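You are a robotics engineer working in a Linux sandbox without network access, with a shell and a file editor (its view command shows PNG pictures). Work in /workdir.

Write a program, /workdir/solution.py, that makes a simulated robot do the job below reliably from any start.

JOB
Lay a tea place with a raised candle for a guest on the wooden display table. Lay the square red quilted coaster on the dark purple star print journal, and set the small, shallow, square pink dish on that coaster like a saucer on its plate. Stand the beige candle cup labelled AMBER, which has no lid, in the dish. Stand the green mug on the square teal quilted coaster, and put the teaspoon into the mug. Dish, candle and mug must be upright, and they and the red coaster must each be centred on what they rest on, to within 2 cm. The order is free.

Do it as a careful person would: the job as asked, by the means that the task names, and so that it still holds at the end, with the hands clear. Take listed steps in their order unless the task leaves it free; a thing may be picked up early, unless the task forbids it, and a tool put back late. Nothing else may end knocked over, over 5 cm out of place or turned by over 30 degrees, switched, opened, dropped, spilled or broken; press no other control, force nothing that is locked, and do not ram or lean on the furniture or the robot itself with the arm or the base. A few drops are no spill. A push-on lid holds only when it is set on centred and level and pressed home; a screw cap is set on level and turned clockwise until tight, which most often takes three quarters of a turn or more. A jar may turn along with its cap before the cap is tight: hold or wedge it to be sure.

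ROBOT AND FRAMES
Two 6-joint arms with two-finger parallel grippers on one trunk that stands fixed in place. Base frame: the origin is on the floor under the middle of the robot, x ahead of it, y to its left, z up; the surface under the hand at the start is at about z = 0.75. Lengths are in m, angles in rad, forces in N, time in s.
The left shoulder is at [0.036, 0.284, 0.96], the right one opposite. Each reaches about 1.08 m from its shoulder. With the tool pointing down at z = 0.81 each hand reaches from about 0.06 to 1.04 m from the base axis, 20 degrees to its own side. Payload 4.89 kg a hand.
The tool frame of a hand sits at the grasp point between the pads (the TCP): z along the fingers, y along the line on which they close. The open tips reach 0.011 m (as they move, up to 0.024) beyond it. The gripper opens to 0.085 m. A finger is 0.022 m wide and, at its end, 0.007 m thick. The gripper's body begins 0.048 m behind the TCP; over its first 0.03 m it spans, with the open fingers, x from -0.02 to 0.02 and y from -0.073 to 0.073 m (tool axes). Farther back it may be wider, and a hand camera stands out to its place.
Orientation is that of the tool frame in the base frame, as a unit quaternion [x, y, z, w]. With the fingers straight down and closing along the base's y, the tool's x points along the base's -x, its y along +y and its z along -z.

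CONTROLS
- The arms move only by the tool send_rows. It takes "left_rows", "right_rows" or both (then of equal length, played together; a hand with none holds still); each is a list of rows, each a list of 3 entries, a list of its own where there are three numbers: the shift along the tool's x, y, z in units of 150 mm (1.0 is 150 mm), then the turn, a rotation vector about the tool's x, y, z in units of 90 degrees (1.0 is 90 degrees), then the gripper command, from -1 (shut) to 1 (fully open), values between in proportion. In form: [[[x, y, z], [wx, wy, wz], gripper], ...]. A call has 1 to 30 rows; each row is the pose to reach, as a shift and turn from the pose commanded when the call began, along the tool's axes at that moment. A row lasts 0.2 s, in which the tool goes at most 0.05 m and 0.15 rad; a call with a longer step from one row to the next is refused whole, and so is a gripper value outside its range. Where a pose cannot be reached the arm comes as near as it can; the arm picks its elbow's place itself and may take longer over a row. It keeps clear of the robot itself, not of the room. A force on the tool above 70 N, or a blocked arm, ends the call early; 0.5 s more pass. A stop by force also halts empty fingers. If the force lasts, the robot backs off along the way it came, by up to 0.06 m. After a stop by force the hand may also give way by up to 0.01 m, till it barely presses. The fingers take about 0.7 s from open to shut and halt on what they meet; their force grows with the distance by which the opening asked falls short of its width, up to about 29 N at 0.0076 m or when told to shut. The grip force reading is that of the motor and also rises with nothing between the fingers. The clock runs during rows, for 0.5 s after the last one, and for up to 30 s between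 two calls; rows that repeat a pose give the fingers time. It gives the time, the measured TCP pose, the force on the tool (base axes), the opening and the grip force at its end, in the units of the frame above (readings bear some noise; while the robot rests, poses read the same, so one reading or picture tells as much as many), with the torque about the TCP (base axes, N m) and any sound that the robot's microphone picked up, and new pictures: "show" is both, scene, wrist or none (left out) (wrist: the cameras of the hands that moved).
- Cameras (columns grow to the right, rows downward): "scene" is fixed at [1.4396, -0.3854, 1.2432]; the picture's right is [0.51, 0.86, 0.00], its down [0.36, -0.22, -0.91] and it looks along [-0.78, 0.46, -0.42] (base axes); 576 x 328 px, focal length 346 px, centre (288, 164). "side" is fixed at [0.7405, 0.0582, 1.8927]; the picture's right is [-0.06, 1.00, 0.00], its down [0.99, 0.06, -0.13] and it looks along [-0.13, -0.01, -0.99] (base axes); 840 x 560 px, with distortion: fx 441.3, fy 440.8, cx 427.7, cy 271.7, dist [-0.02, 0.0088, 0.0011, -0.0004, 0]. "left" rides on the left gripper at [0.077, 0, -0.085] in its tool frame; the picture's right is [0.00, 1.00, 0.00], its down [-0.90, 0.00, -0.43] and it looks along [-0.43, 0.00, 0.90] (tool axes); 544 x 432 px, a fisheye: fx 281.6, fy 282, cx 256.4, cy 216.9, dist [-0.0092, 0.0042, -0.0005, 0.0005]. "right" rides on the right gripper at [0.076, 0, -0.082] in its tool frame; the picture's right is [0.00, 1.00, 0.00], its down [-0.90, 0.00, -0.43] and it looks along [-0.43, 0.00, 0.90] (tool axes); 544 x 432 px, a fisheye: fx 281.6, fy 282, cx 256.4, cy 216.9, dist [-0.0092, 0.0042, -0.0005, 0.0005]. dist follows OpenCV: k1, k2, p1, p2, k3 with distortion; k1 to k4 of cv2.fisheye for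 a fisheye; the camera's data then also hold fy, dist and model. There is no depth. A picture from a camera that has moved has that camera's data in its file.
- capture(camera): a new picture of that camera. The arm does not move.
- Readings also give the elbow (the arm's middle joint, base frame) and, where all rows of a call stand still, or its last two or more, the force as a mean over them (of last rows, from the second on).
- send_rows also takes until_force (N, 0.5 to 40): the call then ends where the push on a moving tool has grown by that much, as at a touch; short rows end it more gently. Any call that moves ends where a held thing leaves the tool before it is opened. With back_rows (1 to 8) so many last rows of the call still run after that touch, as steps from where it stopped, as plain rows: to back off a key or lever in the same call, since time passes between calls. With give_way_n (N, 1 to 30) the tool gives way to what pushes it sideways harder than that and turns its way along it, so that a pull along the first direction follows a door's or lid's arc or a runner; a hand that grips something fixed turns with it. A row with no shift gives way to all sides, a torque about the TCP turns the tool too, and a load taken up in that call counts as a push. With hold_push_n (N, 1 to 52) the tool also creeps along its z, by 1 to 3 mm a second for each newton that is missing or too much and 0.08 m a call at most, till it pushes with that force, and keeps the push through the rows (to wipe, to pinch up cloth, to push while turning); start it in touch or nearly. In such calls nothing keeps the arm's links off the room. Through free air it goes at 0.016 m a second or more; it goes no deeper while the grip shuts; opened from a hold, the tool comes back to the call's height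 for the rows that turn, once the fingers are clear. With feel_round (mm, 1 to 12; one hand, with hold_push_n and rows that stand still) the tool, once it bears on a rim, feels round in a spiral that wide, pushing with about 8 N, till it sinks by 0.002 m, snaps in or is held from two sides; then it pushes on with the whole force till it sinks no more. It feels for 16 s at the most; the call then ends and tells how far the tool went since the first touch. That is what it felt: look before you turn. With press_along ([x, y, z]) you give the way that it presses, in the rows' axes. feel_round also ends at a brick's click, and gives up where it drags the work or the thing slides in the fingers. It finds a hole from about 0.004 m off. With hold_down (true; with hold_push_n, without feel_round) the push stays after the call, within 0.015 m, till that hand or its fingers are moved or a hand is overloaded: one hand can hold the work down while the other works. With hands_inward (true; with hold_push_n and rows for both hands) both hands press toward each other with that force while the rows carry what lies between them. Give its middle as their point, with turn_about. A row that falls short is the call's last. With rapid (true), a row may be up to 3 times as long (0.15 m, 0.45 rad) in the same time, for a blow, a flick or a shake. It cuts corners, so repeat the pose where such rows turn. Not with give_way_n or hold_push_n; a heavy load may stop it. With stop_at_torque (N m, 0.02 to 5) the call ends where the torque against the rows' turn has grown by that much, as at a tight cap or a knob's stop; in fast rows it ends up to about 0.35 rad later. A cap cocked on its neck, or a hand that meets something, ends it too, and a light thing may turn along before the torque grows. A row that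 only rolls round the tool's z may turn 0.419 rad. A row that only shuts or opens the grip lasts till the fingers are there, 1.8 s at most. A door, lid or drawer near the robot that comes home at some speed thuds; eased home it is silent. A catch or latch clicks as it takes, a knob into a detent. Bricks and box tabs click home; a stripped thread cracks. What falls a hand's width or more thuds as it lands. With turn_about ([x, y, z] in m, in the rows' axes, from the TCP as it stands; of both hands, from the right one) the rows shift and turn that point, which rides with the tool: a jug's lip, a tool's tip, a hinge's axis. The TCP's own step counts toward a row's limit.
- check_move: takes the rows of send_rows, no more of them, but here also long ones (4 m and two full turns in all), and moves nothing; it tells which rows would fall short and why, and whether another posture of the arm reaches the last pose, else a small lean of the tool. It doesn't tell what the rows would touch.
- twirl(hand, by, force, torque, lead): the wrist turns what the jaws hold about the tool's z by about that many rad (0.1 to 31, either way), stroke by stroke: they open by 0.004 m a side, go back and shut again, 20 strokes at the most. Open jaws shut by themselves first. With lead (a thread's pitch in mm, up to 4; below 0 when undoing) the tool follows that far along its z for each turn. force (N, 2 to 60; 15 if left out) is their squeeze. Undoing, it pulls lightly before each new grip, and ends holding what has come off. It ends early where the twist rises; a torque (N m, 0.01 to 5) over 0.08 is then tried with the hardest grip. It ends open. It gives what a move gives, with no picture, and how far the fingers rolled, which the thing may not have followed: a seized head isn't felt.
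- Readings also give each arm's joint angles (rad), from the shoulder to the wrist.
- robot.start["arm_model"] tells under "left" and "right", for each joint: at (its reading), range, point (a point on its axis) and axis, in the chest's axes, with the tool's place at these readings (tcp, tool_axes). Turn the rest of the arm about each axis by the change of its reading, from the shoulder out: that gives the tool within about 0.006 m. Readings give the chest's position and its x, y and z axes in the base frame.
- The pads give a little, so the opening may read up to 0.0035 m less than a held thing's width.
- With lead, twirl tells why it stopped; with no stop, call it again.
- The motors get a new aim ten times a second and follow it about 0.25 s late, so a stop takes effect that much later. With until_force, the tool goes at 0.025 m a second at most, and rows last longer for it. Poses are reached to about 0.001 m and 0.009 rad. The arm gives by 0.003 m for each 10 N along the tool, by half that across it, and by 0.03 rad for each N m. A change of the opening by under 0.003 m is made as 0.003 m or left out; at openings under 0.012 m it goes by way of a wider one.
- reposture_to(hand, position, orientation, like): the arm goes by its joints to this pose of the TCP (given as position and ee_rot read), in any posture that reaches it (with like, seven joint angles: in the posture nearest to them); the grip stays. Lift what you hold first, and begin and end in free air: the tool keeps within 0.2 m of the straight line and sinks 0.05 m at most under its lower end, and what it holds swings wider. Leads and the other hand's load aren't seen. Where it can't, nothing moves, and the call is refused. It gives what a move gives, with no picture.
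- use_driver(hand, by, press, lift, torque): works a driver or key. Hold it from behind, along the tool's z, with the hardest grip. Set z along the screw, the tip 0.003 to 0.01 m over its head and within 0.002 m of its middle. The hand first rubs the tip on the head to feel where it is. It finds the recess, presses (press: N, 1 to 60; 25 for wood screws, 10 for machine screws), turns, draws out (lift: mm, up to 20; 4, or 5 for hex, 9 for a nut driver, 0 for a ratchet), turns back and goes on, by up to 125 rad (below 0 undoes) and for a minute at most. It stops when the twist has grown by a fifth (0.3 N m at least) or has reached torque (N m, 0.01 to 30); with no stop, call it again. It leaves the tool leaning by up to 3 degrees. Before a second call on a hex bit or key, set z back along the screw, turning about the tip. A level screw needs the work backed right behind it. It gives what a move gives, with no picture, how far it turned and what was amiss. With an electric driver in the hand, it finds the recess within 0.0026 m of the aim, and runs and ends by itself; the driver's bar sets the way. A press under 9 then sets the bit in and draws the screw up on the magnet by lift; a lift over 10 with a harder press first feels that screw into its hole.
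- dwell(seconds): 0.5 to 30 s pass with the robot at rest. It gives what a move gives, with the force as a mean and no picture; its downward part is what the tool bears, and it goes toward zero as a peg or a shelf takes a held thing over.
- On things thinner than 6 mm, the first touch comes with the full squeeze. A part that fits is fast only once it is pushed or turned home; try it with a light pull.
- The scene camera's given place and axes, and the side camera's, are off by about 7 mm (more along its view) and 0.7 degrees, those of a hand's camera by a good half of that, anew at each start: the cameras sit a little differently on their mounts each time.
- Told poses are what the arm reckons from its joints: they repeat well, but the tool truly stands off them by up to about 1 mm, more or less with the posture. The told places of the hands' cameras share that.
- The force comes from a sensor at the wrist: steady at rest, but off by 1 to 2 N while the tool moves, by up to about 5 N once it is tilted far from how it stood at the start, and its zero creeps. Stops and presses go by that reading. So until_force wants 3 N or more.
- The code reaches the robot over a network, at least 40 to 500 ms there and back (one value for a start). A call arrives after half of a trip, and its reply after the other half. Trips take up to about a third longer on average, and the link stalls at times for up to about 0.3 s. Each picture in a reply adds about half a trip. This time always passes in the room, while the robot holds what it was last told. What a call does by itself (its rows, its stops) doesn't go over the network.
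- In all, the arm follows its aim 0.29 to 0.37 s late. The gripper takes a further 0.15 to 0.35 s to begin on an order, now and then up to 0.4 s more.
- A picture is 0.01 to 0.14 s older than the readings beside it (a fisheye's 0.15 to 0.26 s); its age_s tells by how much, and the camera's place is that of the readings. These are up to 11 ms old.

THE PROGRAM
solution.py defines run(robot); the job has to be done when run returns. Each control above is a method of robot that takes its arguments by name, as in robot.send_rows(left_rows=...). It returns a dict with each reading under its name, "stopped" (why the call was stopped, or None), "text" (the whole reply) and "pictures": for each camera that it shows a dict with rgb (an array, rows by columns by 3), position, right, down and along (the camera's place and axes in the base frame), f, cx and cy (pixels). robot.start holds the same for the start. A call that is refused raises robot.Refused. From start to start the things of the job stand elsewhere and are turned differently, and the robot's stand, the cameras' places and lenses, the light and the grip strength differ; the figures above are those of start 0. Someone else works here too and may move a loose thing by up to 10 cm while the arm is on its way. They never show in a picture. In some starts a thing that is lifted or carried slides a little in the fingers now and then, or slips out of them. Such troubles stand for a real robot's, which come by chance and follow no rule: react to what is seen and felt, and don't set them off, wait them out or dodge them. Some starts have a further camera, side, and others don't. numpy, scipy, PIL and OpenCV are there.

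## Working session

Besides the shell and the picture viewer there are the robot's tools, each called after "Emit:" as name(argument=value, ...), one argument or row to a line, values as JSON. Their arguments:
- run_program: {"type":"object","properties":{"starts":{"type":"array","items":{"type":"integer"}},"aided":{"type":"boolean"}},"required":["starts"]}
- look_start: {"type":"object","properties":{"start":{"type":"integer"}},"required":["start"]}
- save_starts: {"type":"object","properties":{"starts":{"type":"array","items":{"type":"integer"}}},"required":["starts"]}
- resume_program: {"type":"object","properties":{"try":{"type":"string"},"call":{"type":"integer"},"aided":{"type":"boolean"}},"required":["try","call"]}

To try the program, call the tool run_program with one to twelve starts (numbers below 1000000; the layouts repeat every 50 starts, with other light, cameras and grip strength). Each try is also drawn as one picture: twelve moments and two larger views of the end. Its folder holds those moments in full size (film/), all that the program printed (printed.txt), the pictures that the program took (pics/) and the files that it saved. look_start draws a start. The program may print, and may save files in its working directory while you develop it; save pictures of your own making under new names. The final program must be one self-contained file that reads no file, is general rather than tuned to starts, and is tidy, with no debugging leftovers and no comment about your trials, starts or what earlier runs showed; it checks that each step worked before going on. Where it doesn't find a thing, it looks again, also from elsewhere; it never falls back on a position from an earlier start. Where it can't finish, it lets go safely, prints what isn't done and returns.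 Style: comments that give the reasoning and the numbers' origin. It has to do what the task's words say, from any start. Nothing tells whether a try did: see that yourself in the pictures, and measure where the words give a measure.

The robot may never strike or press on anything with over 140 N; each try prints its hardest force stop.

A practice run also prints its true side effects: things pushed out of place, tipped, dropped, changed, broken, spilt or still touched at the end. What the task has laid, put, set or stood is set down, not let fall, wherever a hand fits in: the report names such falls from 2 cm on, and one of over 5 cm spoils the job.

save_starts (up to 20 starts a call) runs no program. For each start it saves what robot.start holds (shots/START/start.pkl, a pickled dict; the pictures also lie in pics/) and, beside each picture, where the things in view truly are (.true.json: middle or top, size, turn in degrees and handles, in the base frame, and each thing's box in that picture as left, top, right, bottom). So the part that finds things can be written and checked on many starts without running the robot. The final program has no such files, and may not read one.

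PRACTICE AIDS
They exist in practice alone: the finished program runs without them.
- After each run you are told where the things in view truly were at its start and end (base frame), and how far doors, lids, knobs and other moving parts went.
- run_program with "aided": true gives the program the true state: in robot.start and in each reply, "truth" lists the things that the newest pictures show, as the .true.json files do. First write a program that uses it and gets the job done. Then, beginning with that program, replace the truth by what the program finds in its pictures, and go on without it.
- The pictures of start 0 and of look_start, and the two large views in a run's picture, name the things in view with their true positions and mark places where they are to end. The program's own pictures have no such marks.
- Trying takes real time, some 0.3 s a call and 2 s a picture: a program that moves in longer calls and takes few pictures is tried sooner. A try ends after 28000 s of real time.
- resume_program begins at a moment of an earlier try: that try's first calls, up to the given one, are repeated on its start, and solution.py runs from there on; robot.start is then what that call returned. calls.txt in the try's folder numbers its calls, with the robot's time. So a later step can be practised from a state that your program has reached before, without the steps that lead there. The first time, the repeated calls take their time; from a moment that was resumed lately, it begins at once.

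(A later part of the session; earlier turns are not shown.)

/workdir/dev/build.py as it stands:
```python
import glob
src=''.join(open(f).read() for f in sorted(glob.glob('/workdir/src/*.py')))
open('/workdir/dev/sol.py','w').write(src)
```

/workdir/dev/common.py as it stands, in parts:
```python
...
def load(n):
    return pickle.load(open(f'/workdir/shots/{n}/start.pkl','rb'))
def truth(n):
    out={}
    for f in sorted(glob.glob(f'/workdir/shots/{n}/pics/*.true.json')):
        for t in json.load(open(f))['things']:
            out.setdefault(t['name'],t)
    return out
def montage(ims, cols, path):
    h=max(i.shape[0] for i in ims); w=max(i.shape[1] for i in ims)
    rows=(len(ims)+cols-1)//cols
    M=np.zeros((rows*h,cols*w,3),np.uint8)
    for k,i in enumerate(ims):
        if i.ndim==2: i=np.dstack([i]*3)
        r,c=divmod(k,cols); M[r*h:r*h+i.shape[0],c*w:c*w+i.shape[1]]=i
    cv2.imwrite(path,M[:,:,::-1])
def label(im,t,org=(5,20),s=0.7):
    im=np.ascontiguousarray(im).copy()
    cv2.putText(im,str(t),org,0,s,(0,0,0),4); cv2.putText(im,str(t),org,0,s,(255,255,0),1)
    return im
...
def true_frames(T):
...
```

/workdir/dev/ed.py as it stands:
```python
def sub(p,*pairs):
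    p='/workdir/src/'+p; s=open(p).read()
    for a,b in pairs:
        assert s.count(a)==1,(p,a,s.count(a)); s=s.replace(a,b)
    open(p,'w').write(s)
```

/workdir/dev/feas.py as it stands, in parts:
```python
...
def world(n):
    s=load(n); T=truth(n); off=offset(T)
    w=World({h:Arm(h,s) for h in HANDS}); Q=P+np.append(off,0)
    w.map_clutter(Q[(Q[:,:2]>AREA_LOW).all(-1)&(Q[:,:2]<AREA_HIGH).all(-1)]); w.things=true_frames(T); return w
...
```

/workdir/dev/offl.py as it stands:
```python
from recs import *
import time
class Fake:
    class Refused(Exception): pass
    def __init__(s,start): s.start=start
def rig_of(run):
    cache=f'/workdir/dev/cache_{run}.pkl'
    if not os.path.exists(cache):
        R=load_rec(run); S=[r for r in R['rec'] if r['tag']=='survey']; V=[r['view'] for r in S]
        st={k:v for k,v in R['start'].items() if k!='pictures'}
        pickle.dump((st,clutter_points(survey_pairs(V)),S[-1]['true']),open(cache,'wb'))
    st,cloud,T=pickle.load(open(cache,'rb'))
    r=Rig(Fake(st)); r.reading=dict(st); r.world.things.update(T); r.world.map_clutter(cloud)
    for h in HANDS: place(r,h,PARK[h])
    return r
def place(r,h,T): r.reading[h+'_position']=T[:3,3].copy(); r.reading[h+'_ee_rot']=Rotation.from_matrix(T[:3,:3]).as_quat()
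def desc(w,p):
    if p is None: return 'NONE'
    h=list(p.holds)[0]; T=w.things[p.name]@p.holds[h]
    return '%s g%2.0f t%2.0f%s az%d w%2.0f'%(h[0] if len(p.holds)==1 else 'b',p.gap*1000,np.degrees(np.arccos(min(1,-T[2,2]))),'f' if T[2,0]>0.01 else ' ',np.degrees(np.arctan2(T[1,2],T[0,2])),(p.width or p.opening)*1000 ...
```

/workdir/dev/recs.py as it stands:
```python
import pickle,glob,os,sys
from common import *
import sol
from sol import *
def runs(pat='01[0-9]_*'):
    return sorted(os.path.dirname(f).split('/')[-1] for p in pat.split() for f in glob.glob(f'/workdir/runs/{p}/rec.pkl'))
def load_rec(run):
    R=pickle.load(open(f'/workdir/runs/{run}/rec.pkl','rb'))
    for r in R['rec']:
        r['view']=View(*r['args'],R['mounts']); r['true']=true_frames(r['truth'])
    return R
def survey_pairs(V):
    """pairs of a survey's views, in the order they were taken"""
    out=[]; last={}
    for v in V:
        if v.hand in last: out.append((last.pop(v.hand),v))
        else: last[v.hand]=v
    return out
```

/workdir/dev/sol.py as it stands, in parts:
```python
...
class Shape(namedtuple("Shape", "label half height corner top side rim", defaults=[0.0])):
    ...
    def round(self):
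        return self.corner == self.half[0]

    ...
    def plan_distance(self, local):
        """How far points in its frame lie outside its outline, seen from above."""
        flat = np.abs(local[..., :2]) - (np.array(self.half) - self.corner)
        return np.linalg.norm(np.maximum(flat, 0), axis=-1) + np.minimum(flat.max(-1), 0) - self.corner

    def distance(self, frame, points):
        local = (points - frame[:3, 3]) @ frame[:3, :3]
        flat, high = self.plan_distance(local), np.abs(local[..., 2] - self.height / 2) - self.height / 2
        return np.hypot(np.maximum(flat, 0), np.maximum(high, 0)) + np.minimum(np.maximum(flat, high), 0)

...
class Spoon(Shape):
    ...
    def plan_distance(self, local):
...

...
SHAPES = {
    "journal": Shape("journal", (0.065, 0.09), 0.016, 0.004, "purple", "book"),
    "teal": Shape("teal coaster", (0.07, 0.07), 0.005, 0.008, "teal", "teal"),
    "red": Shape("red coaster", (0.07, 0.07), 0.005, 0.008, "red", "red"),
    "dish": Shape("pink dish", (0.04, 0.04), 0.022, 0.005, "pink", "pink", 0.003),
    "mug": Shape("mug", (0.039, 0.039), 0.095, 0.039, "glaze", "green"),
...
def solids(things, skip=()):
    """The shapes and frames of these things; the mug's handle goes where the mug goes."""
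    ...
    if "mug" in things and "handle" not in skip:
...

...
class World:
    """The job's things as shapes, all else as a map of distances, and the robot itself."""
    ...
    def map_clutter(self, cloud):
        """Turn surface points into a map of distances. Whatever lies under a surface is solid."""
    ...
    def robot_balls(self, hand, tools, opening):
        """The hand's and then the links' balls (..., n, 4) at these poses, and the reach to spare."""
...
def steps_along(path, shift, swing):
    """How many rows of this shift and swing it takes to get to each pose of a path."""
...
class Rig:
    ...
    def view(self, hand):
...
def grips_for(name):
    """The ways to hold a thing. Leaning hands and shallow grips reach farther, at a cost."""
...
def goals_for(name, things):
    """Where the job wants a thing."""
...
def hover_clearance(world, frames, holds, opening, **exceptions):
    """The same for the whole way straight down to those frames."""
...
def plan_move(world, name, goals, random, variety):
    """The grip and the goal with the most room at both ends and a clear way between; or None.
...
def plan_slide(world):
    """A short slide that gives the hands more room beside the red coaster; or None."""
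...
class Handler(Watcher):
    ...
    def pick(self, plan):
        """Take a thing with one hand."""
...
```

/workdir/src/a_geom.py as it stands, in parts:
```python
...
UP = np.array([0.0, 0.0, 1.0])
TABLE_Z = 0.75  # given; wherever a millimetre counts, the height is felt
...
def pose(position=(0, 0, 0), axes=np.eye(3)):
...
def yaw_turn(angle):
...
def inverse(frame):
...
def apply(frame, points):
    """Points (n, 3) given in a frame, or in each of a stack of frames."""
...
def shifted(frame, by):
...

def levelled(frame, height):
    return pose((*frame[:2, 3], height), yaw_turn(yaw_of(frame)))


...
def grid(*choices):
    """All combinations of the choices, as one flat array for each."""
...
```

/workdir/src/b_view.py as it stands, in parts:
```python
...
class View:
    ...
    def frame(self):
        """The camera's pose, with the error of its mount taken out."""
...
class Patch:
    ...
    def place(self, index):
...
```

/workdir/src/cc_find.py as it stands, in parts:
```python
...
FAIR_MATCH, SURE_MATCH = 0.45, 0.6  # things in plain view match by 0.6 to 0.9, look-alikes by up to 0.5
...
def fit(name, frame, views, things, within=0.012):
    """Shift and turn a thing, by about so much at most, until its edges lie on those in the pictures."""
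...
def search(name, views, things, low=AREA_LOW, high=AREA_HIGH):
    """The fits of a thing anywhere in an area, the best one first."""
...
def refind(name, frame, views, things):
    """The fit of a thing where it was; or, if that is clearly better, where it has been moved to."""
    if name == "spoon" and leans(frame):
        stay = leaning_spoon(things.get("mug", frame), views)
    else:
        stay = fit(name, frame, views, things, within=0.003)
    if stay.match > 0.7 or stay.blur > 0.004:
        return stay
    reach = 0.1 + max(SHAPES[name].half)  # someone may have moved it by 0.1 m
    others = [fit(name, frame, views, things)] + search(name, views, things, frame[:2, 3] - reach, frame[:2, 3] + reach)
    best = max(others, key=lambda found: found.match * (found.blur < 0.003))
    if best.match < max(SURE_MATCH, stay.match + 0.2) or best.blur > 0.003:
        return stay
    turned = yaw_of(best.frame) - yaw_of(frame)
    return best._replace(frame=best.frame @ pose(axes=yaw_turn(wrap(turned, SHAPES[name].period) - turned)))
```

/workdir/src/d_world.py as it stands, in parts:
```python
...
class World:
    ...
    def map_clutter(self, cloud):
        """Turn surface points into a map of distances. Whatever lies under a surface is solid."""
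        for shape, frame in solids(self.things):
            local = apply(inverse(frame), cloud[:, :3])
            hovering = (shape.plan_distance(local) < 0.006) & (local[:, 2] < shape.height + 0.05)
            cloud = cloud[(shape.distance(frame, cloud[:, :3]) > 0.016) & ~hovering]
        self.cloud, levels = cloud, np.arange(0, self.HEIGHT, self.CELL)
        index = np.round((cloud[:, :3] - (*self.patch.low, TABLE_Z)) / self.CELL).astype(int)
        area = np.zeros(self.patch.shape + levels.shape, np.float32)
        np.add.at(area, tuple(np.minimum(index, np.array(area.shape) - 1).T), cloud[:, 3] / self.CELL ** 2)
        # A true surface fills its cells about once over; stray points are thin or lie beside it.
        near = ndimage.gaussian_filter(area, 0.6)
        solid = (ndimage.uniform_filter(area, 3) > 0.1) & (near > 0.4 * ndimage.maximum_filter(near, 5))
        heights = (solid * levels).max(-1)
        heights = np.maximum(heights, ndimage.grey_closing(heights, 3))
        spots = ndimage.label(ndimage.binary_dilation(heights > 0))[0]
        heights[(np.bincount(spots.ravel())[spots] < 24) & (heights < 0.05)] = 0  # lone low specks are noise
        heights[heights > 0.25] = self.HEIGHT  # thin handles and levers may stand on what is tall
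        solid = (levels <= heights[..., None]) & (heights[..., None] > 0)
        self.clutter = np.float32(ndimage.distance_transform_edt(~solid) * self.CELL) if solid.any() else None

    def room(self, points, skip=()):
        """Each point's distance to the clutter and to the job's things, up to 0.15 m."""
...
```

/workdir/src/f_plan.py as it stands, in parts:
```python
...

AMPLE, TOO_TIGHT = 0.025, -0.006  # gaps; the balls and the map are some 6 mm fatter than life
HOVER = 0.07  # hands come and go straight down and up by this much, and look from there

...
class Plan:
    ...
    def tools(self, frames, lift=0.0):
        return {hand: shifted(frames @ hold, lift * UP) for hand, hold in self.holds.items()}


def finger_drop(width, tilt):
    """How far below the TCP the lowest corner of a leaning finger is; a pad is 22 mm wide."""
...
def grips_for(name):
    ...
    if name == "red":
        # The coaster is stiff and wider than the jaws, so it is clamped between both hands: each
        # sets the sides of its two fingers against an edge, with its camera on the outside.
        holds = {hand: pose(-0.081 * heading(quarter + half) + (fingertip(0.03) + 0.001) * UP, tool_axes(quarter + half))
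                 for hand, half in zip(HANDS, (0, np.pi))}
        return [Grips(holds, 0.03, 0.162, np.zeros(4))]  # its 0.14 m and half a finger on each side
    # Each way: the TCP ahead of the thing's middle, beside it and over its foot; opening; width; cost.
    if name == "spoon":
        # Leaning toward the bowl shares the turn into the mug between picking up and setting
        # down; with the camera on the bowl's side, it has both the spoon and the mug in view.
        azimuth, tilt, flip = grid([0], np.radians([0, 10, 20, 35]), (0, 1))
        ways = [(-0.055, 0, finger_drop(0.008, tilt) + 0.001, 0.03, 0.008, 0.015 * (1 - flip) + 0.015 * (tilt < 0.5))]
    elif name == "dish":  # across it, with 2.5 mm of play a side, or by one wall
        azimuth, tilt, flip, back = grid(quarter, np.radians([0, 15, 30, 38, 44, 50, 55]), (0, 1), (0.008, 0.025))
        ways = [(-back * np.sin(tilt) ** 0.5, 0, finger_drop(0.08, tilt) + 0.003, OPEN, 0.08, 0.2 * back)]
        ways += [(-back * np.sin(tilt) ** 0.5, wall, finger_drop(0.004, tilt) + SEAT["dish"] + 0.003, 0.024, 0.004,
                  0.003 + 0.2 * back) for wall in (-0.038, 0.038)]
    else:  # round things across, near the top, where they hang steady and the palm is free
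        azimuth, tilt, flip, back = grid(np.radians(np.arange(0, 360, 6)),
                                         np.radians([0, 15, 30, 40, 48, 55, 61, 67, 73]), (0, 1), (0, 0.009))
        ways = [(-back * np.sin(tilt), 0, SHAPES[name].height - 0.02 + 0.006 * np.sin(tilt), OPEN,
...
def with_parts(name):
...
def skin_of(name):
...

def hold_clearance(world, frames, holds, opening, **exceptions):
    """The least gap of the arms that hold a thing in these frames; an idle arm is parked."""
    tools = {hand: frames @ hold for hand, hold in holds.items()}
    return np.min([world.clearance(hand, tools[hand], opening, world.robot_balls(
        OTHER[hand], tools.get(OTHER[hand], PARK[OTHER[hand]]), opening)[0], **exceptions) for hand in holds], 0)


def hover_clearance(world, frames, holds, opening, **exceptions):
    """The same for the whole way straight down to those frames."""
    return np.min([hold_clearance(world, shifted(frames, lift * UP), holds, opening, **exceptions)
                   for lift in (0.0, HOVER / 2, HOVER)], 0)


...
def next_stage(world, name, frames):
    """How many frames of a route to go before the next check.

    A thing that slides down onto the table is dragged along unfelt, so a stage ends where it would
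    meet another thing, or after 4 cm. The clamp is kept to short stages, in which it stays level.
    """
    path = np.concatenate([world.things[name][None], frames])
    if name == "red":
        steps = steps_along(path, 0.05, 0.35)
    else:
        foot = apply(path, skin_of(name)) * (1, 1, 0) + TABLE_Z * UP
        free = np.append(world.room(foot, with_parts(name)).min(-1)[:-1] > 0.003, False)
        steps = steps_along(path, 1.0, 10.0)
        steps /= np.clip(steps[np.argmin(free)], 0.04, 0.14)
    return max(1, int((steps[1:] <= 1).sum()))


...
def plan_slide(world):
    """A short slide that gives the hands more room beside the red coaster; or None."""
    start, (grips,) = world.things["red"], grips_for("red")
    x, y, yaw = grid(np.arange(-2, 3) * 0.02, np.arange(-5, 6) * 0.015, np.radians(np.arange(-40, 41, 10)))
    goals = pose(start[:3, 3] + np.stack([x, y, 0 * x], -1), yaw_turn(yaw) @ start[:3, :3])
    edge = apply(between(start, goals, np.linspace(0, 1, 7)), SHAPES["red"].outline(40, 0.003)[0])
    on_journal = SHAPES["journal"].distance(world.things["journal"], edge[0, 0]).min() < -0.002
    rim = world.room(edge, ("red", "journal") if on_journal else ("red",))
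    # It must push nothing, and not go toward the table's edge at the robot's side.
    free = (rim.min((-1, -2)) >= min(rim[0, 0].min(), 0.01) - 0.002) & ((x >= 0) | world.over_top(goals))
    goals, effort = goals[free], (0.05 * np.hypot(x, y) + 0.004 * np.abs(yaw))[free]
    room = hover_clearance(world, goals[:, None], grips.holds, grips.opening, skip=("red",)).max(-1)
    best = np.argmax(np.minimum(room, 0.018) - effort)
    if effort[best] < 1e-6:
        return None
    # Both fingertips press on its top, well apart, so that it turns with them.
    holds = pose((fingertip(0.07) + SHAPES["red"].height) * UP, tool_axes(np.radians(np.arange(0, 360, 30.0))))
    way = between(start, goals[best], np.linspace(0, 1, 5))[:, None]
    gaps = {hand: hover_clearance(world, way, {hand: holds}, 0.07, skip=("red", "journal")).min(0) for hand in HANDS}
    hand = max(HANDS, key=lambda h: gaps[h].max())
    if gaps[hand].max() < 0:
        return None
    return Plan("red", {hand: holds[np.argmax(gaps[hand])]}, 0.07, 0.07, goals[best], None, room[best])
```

View /workdir/runs/014_start3/film.png

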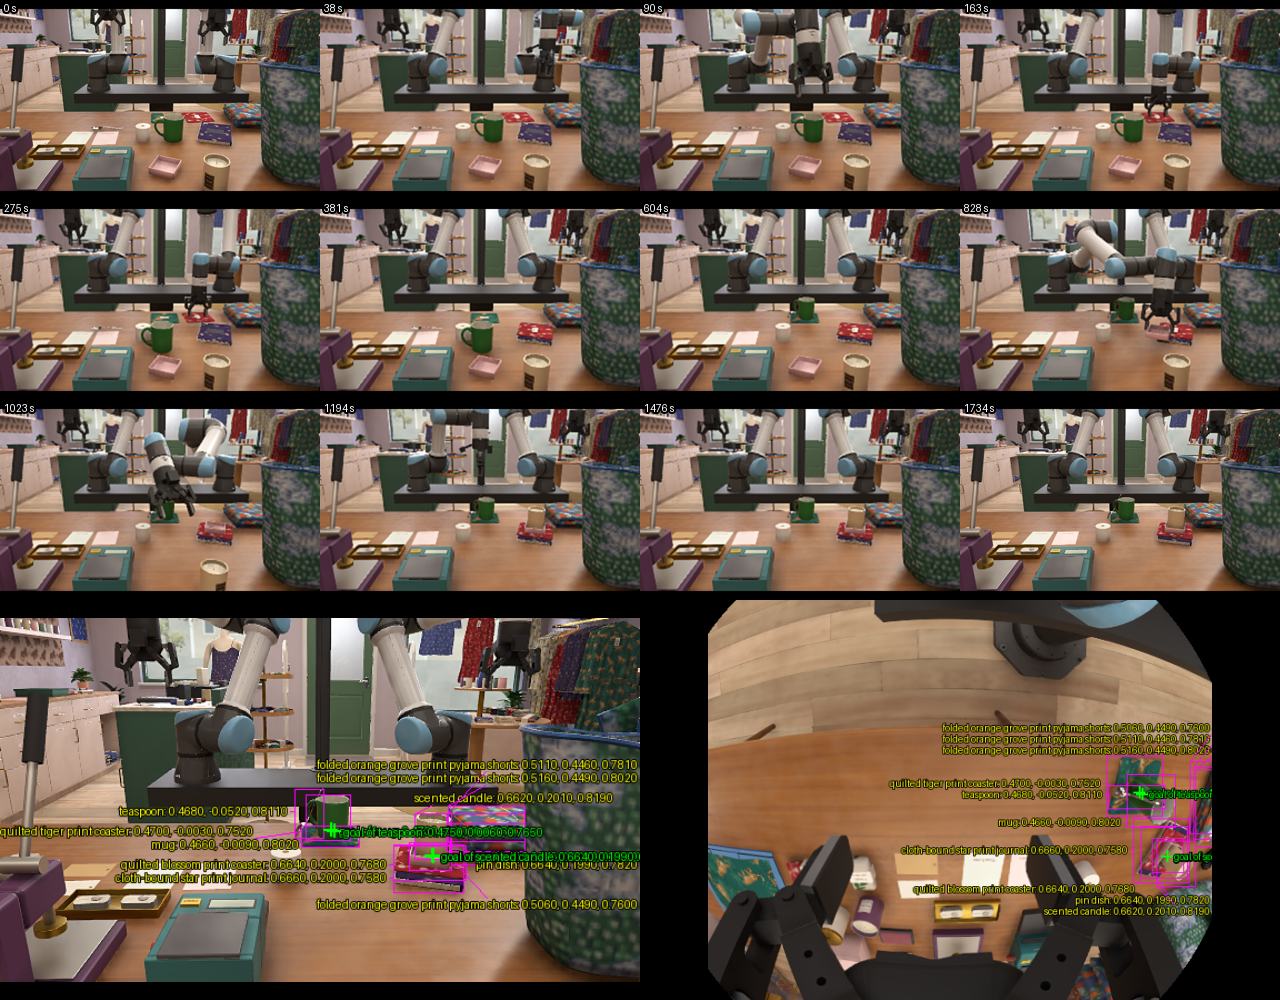

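```bash
cd /workdir/dev; python3 - <<'E'
from ed import sub
sub('a_geom.py',('''def levelled(frame, height):''','''def withdrawn(tools, lift):
    """Tool poses raised by lift. A leaning hand backs off too, at half its lean: that spares reach."""
    way = UP - tools[..., :3, 2]
    return shifted(tools, lift * way / way[..., 2:])


def levelled(frame, height):'''))
sub('d_world.py',('''(heights < 0.05)] = 0  # lone low specks are noise''','''(heights < 0.2)] = 0  # lone specks are noise'''))
sub('cc_find.py',('''    if stay.match > 0.7 or stay.blur > 0.004:
        return stay
    reach = 0.1 + max(SHAPES[name].half)  # someone may have moved it by 0.1 m
    others = [fit(name, frame, views, things)] + search(name, views, things, frame[:2, 3] - reach, frame[:2, 3] + reach)
    best = max(others, key=lambda found: found.match * (found.blur < 0.003))
    if best.match < max(SURE_MATCH, stay.match + 0.2) or best.blur > 0.003:
        return stay
''','''    if stay.match > 0.75 or stay.blur > 0.006:
        return stay
    reach = 0.1 + max(SHAPES[name].half)  # someone may have moved it by 0.1 m
    others = [fit(name, frame, views, things)] + search(name, views, things, frame[:2, 3] - reach, frame[:2, 3] + reach)
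    # A part of an outline fits in many places, so the less is shown, the clearer its lead must be.
    better = [found for found in others if found.shown > 0.4 and found.blur < 0.003
              and found.match > max(SURE_MATCH, stay.match + (0.15 if found.shown > 0.8 else 0.3))]
    if not better:
        return stay
    best = max(better, key=lambda found: found.match)
'''))
sub('f_plan.py',
('''AMPLE, TOO_TIGHT = 0.025, -0.006  # gaps; the balls and the map are some 6 mm fatter than life
HOVER = 0.07  # hands come and go straight down and up by this much, and look from there''',
'''AMPLE, TOO_TIGHT = 0.025, -0.003  # gaps; the balls and the map's 5 mm cells are a little fatter than life
HOVER = 0.07  # empty hands come and go on a straight line from this far above, and look from there'''),
('''shifted(frames @ hold, lift * UP) for hand''','''withdrawn(frames @ hold, lift) for hand'''),
('''        # Leaning toward the bowl shares the turn into the mug between picking up and setting
        # down; with the camera on the bowl's side, it has both the spoon and the mug in view.
        azimuth, tilt, flip = grid([0], np.radians([0, 10, 20, 35]), (0, 1))
        ways = [(-0.055, 0, finger_drop(0.008, tilt) + 0.001, 0.03, 0.008, 0.015 * (1 - flip) + 0.015 * (tilt < 0.5))]
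''','''        # By the end of its handle, which is so flat that the corner of a leaning pad may miss it.
        azimuth, tilt, flip = grid([0], np.radians([-10, 0, 10, 20]), (0, 1))
        ways = [(-0.055, 0, finger_drop(0.008, np.abs(tilt)) + 0.001, 0.03, 0.008, 0.07 * np.abs(tilt))]
'''),
('''def hold_clearance(world, frames, holds, opening, **exceptions):
    """The least gap of the arms that hold a thing in these frames; an idle arm is parked."""
    tools = {hand: frames @ hold for hand, hold in holds.items()}
''','''def hold_clearance(world, frames, holds, opening, lift=0.0, **exceptions):
    """The least gap of the arms that hold a thing in these frames; an idle arm is parked."""
    tools = {hand: withdrawn(frames @ hold, lift) for hand, hold in holds.items()}
'''),
('''    """The same for the whole way straight down to those frames."""
    return np.min([hold_clearance(world, shifted(frames, lift * UP), holds, opening, **exceptions)
                   for lift in (0.0, HOVER / 2, HOVER)], 0)
''','''    """The same for the empty hands' whole way down to there."""
    return np.min([hold_clearance(world, frames, holds, opening, lift, **exceptions)
                   for lift in (0.0, HOVER / 2, HOVER)], 0)
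'''),
('''    A thing that slides down onto the table is dragged along unfelt, so a stage ends where it would
    meet another thing, or after 4 cm. The clamp is kept to short stages, in which it stays level.
    """
    path = np.concatenate([world.things[name][None], frames])
    if name == "red":
        steps = steps_along(path, 0.05, 0.35)
    else:
        foot = apply(path, skin_of(name)) * (1, 1, 0) + TABLE_Z * UP
        free = np.append(world.room(foot, with_parts(name)).min(-1)[:-1] > 0.003, False)
        steps = steps_along(path, 1.0, 10.0)
        steps /= np.clip(steps[np.argmin(free)], 0.04, 0.14)
    return max(1, int((steps[1:] <= 1).sum()))
''','''    A vessel that slides down onto the table is dragged along unfelt, so its stage ends where it would
    meet another thing, or after 4 cm. The clamp is kept to short stages, in which it stays level.
    """
    path = np.concatenate([world.things[name][None], frames])
    steps = steps_along(path, 0.05, 0.35) if name == "red" else steps_along(path, 0.14, 1.5)
    if SHAPES[name].vessel:
        foot = apply(path, skin_of(name)) * (1, 1, 0) + TABLE_Z * UP
        free = np.append(world.room(foot, with_parts(name)).min(-1)[:-1] > 0.003, False)
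        steps /= np.clip(steps[np.argmin(free)], 0.3, 1.0)
    return max(1, int((steps[1:] <= 1).sum()))
'''),
('''    x, y, yaw = grid(np.arange(-2, 3) * 0.02, np.arange(-5, 6) * 0.015, np.radians(np.arange(-40, 41, 10)))
    goals = pose(start[:3, 3] + np.stack([x, y, 0 * x], -1), yaw_turn(yaw) @ start[:3, :3])
''','''    x, y = grid(*[np.arange(-12, 13) * 0.01] * 2)
    goals = shifted(start, np.stack([x, y, 0 * x], -1))
'''),
('''(0.05 * np.hypot(x, y) + 0.004 * np.abs(yaw))[free]''','''0.05 * np.hypot(x, y)[free]'''),
('''    # Both fingertips press on its top, well apart, so that it turns with them.''','''    # Both fingertips press on its top, well apart, so that it goes straight with them.'''),
)
E
python3 build.py; cat feas.py; ls ../shots | wc -l; ls ../shots/5/pics
```

```text
import sys,time
from mapview import *
if not os.path.exists('canon.npy'):
    start,pairs,mounts=load_survey('../runs/007_start27/survey.pkl')
    calibrate([v for p in pairs for v in p],mounts); P=clutter_points(pairs)
    w=World({h:Arm(h,start) for h in HANDS}); w.things=true_frames(truth(27))
    for sh,f in w.shapes(): P=P[sh.distance(f,P[:,:3])>0.03]
    P=P[P[:,0]>0.36]; P=P[~((P[:,0]<0.6)&(P[:,1]<0.29))]
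    np.save('canon.npy',P)
P=np.load('canon.npy')
T27=truth(27)
def offset(T):
    return np.median([np.array(T[k]['centre'])-T27[k]['centre'] for k in T if k in T27 and k not in NAMES.values() and 'centre' in T[k] and 'card' not in k],0)*[1,1,0]
def world(n):
    s=load(n); T=truth(n); off=offset(T)
    w=World({h:Arm(h,s) for h in HANDS}); Q=P+np.append(off,0)
    w.map_clutter(Q[(Q[:,:2]>AREA_LOW).all(-1)&(Q[:,:2]<AREA_HIGH).all(-1)]); w.things=true_frames(T); return w
def desc(w,p):
    if p is None: return 'NONE'
    h=list(p.holds)[0]; T=w.things[p.name]@p.holds[h]
    return '%s g%2.0f t%2.0f%s w%2.0f'%(h[0] if len(p.holds)==1 else 'b',p.gap*1000,np.degrees(np.arccos(min(1,-T[2,2]))),'f' if T[2,0]>0.01 else ' ',(p.width or p.opening)*1000)
if __name__=='__main__':
  for n in map(int,sys.argv[1:]):
    w=world(n); rnd=np.random.default_rng(0); out=[]; t=time.time()
    for name in ('red','dish','candle','mug','spoon'):
        p=plan_move(w,name,rnd); out.append('%s: %-15s'%(name,desc(w,p)))
        w.things[name]=p.goal if p else goals_for(name,w.things)[0][0]
    print('%2d'%n,' '.join(out),'%.0fs'%(time.time()-t),flush=True)
40
000_left.json
000_left.png
000_left.true.json
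000_right.json
000_right.png
000_right.true.json
000_scene.json
000_scene.png
000_scene.true.json
000_side.json
000_side.png
000_side.true.json
```

```bash
cd /workdir/dev; cat > feas.py <<'E'
from offl import *
cloud,T0=pickle.load(open('cloud_014_start12.pkl','rb'))
for sh,f in solids(T0): cloud=cloud[sh.distance(f,cloud[:,:3])>0.03]
TR=truth(12)
def offset(T):
    return np.median([np.array(T[k]['centre'])-TR[k]['centre'] for k in T if k in TR and k not in NAMES.values() and 'centre' in T[k] and 'card' not in k],0)*[1,1,0]
def world(n):
    s=load(n); T=truth(n); off=offset(T)
    w=World({h:Arm(h,s) for h in HANDS}); Q=cloud+np.append(off,0)
    w.map_clutter(Q[(Q[:,:2]>AREA_LOW).all(-1)&(Q[:,:2]<AREA_HIGH).all(-1)]); w.things.update(true_frames(T))
    w.top=Delaunay([f[:2,3] for f in w.things.values()],qhull_options='QJ'); return w
def short(w,p): return desc(w,p).split(' az')[0]+(' w' if p and p.name=='dish' and p.width<0.01 else '')
if __name__=='__main__':
  for n in map(int,sys.argv[1:]):
    w=world(n); rnd=np.random.default_rng(0); out=[]; t=time.time()
    sp=SHAPES['spoon'].plan_distance(apply(inverse(w.things['spoon']),w.things['teal'][None,:3,3]))[0]
    for name in SUPPORT:
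        p=plan_move(w,name,goals_for(name,w.things),rnd,0.001); x=''
        if name=='red' and (p is None or p.gap<0.01):
            s=plan_slide(w); x='(%s>%s)'%('%.0f'%(p.gap*1000) if p else '-',np.round((s.goal-w.things['red'])[:2,3]*100).astype(int) if s else None)
            if s: w.things['red']=s.goal; p=plan_move(w,name,goals_for(name,w.things),rnd,0.001)
        out.append('%s%s %s'%(name[0].upper(),x,short(w,p)))
        w.things[name]=p.goal if p else goals_for(name,w.things)[0][0]
    print('%2d'%n,'|'.join(out),'sp%.0f'%(sp*100),flush=True)
E
export OMP_NUM_THREADS=1; (python3 feas.py $(seq 0 19) > f1.txt 2>&1 & python3 feas.py $(seq 20 39) > f2.txt 2>&1; wait); cat f1.txt f2.txt | sed 's/ t 0 *//g; s/  */ /g'
```

```text
 0 R(2>[ 0 -5]) b g20|M r g29|D l g14 t44 w|C l g11 t61f|S l g28sp12
 1 R b g14|M r g28|D r g10|C l g26|S r g28sp20
 2 R(9>[0 1]) b g12|M r g28|D r g13 t30 w|C l g34 t40 |S l g28sp18
 3 R(2>[0 2]) b g13|M l g29|D r g11 t15f|C l g25 t48f|S l g27sp20
 4 R b g24|M l g29|D r g13 t15f w|C r g43 t15 |S r g16sp10
 5 R b g24|M r g28|D r g10|C r g39 t40 |S l g32sp12
 6 R b g14|M l g29|D r g10|C l g27 t15 |S r g32sp13
 7 R b g16|M r g28|D l g11 t15 |C l g28 t55 |S l g24sp20
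 8 R(9>[0 3]) b g15|M r g28|D r g10|C l g25 t15 |S r g25sp21
 9 R b g24|M r g24|D r g11 t15 |C l g43 t15 |S l g16sp17
10 R b g17|M l g29|D l g10|C l g29 t30 |S r g24sp16
11 R(-3>[1 2]) b g18|M l g29|D r g14 t44 w|C l g27|S l g28sp20
12 R b g24|M l g29|D r g10|C l g 4 t61 |S r g32sp26
numpy/_core/fromnumeric.py:3860: RuntimeWarning: Mean of empty slice.
 return _methods._mean(a, axis=axis, dtype=dtype,
numpy/_core/_methods.py:144: RuntimeWarning: invalid value encountered in scalar divide
 ret = ret.dtype.type(ret / rcount)
Traceback (most recent call last):
 File "/workdir/dev/feas.py", line 15, in <module>
 w=world(n); rnd=np.random.default_rng(0); out=[]; t=time.time()
 File "/workdir/dev/feas.py", line 8, in world
 s=load(n); T=truth(n); off=offset(T)
 ~~~~~~^^^
 File "/workdir/dev/feas.py", line 6, in offset
 return np.median([np.array(T[k]['centre'])-TR[k]['centre'] for k in T if k in TR and k not in NAMES.values() and 'centre' in T[k] and 'card' not in k],0)*[1,1,0]
 ~~~~~~~~~~~~~~~~~~~~~~~~~~~~~~~~~~~~~~~~~~~~~~~~~~~~~~~~~~~~~~~~~~~~~~~~~~~~~~~~~~~~~~~~~~~~~~~~~~~~~~~~~~~~~~~~~~~~~~~~~~~~~~~~~~~~~~~~~~~~~~~~~~^~~~~~~~
TypeError: can't multiply sequence by non-int of type 'numpy.float64'
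20 R b g22|M r g28|D r g10|C l g16 t55 |S r g25sp18
21 R b g24|M l g29|D r g10|C l g35|S r g28sp12
22 R b g17|M r g28|D r g10|C l g16 t61 |S l g28sp15
23 R(9>[ 0 -1]) b g13|M l g29|D r g13 t15f w|C l g15 t61 |S l g31sp16
24 R b g24|M r g28|D r g12w|C r g25 t48 |S r g28sp16
25 R b g17|M l g29|D r g10|C l g15 t61 |S r g32sp17
26 R(9>[ 1 -2]) b g18|M r g29|D r g12w|C r g41|S l g28sp23
27 R b g24|M r g28|D r g13 t30 w|C NONE|S r g24sp20
numpy/_core/fromnumeric.py:3860: RuntimeWarning: Mean of empty slice.
 return _methods._mean(a, axis=axis, dtype=dtype,
numpy/_core/_methods.py:144: RuntimeWarning: invalid value encountered in scalar divide
 ret = ret.dtype.type(ret / rcount)
Traceback (most recent call last):
 File "/workdir/dev/feas.py", line 15, in <module>
 w=world(n); rnd=np.random.default_rng(0); out=[]; t=time.time()
 File "/workdir/dev/feas.py", line 8, in world
 s=load(n); T=truth(n); off=offset(T)
 ~~~~~~^^^
 File "/workdir/dev/feas.py", line 6, in offset
 return np.median([np.array(T[k]['centre'])-TR[k]['centre'] for k in T if k in TR and k not in NAMES.values() and 'centre' in T[k] and 'card' not in k],0)*[1,1,0]
 ~~~~~~~~~~~~~~~~~~~~~~~~~~~~~~~~~~~~~~~~~~~~~~~~~~~~~~~~~~~~~~~~~~~~~~~~~~~~~~~~~~~~~~~~~~~~~~~~~~~~~~~~~~~~~~~~~~~~~~~~~~~~~~~~~~~~~~~~~~~~~~~~~~^~~~~~~~
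TypeError: can't multiply sequence by non-int of type 'numpy.float64'
```

```bash
cd /workdir/dev; sed -i "s/    return np.median(\[np.array(T\[k\]\['centre'\])-TR\[k\]\['centre'\] for k in T if k in TR and k not in NAMES.values() and 'centre' in T\[k\] and 'card' not in k\],0)\*\[1,1,0\]/    return np.median([np.array(T[k]['centre'])-TR[k]['centre'] for k in T if k in TR and k not in NAMES.values() and 'centre' in T[k] and 'card' not in k] or [np.zeros(3)],0)*[1,1,0]/" feas.py; cat > t_bag.py <<'E'
from feas import *
print([np.round(offset(truth(n))[:2]*1000).tolist() for n in range(0,40,4)], {k:v for k,v in truth(27).items() if 'tote' in k})
w=world(27); c=w.cloud; s=pickle.load(open('../runs/015_start27/r.pkl','rb'))
hit=pose(s['left_position'],Rotation.from_quat(s['left_ee_rot']).as_matrix())
g=grips_for('candle')[0]; pick=hover_clearance(w,w.things['candle'],g.holds,g.opening,touching=('candle',)); k=np.argsort(-pick)[:6]
for i in k:
    T=w.things['candle']@g.holds['left'][i]; o=[]
    for lift in(0,0.035,0.07):
        B,sp=w.robot_balls('left',withdrawn(T,lift),OPEN); room=w.room(B[:,:3],('candle',))-B[:,3]; j=np.argmin(room); o.append('b%d %.0f sp%.0f tab%.0f'%(j,room[j]*1000,sp*1000,1000*(B[:,2]-B[:,3]-0.75).min()))
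    print('%.0f'%(pick[i]*1000),'t%.0f az%.0f'%(np.degrees(np.arccos(-T[2,2])),np.degrees(np.arctan2(T[1,2],T[0,2]))),o)
best=w.things['candle']@g.holds['left'][k[0]]
ims=[]; K=1600
for z in(0.82,0.87,0.92,0.97,1.02,1.06):
    im=np.zeros((400,480,3),np.uint8); P=lambda p:(int((p[1]-0.1)*K),int((p[0]-0.72)*K))
    L=int(round((z-0.75)/0.005))
    for i,j in np.argwhere(w.clutter[:,:,L]==0): p=w.patch.place((i,j)); cv2.rectangle(im,P(p-0.0025),P(p+0.0025),(60,60,60),-1)
    for p in c[np.abs(c[:,2]-z)<0.012]: cv2.circle(im,P(p),1,(255,255,0),-1)
    for T,col in((hit,(255,0,0)),(best,(0,255,255))):
        for b in w.robot_balls('left',T,OPEN)[0]:
            if abs(b[2]-z)<b[3]: cv2.circle(im,P(b),int(K*np.sqrt(b[3]**2-(b[2]-z)**2)),col,1)
    ims.append(label(im,z))
montage(ims,3,'../view/a.png')
E
python3 t_bag.py
```

```text
[[0.0, 0.0], [-50.0, -50.0], [-50.0, -50.0], [0.0, 0.0], [-50.0, -50.0], [0.0, -50.0], [-100.0, 0.0], [0.0, 0.0], [0.0, 50.0], [-100.0, 100.0]] {}
-3 t67 az-2 ['b44 -3 sp17 tab7', 'b44 19 sp44 tab42', 'b44 40 sp70 tab77']
-5 t61 az-2 ['b44 -5 sp19 tab29', 'b44 14 sp43 tab64', 'b44 33 sp65 tab99']
-6 t67 az4 ['b44 -6 sp1 tab7', 'b44 16 sp2 tab42', 'b44 38 sp2 tab77']
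-6 t67 az4 ['b44 -6 sp8 tab7', 'b44 16 sp34 tab42', 'b44 38 sp59 tab77']
-8 t67 az-8 ['b44 -8 sp22 tab6', 'b44 13 sp50 tab41', 'b44 35 sp77 tab76']
-8 t61 az4 ['b44 -8 sp6 tab36', 'b44 12 sp7 tab71', 'b44 31 sp8 tab106']
```

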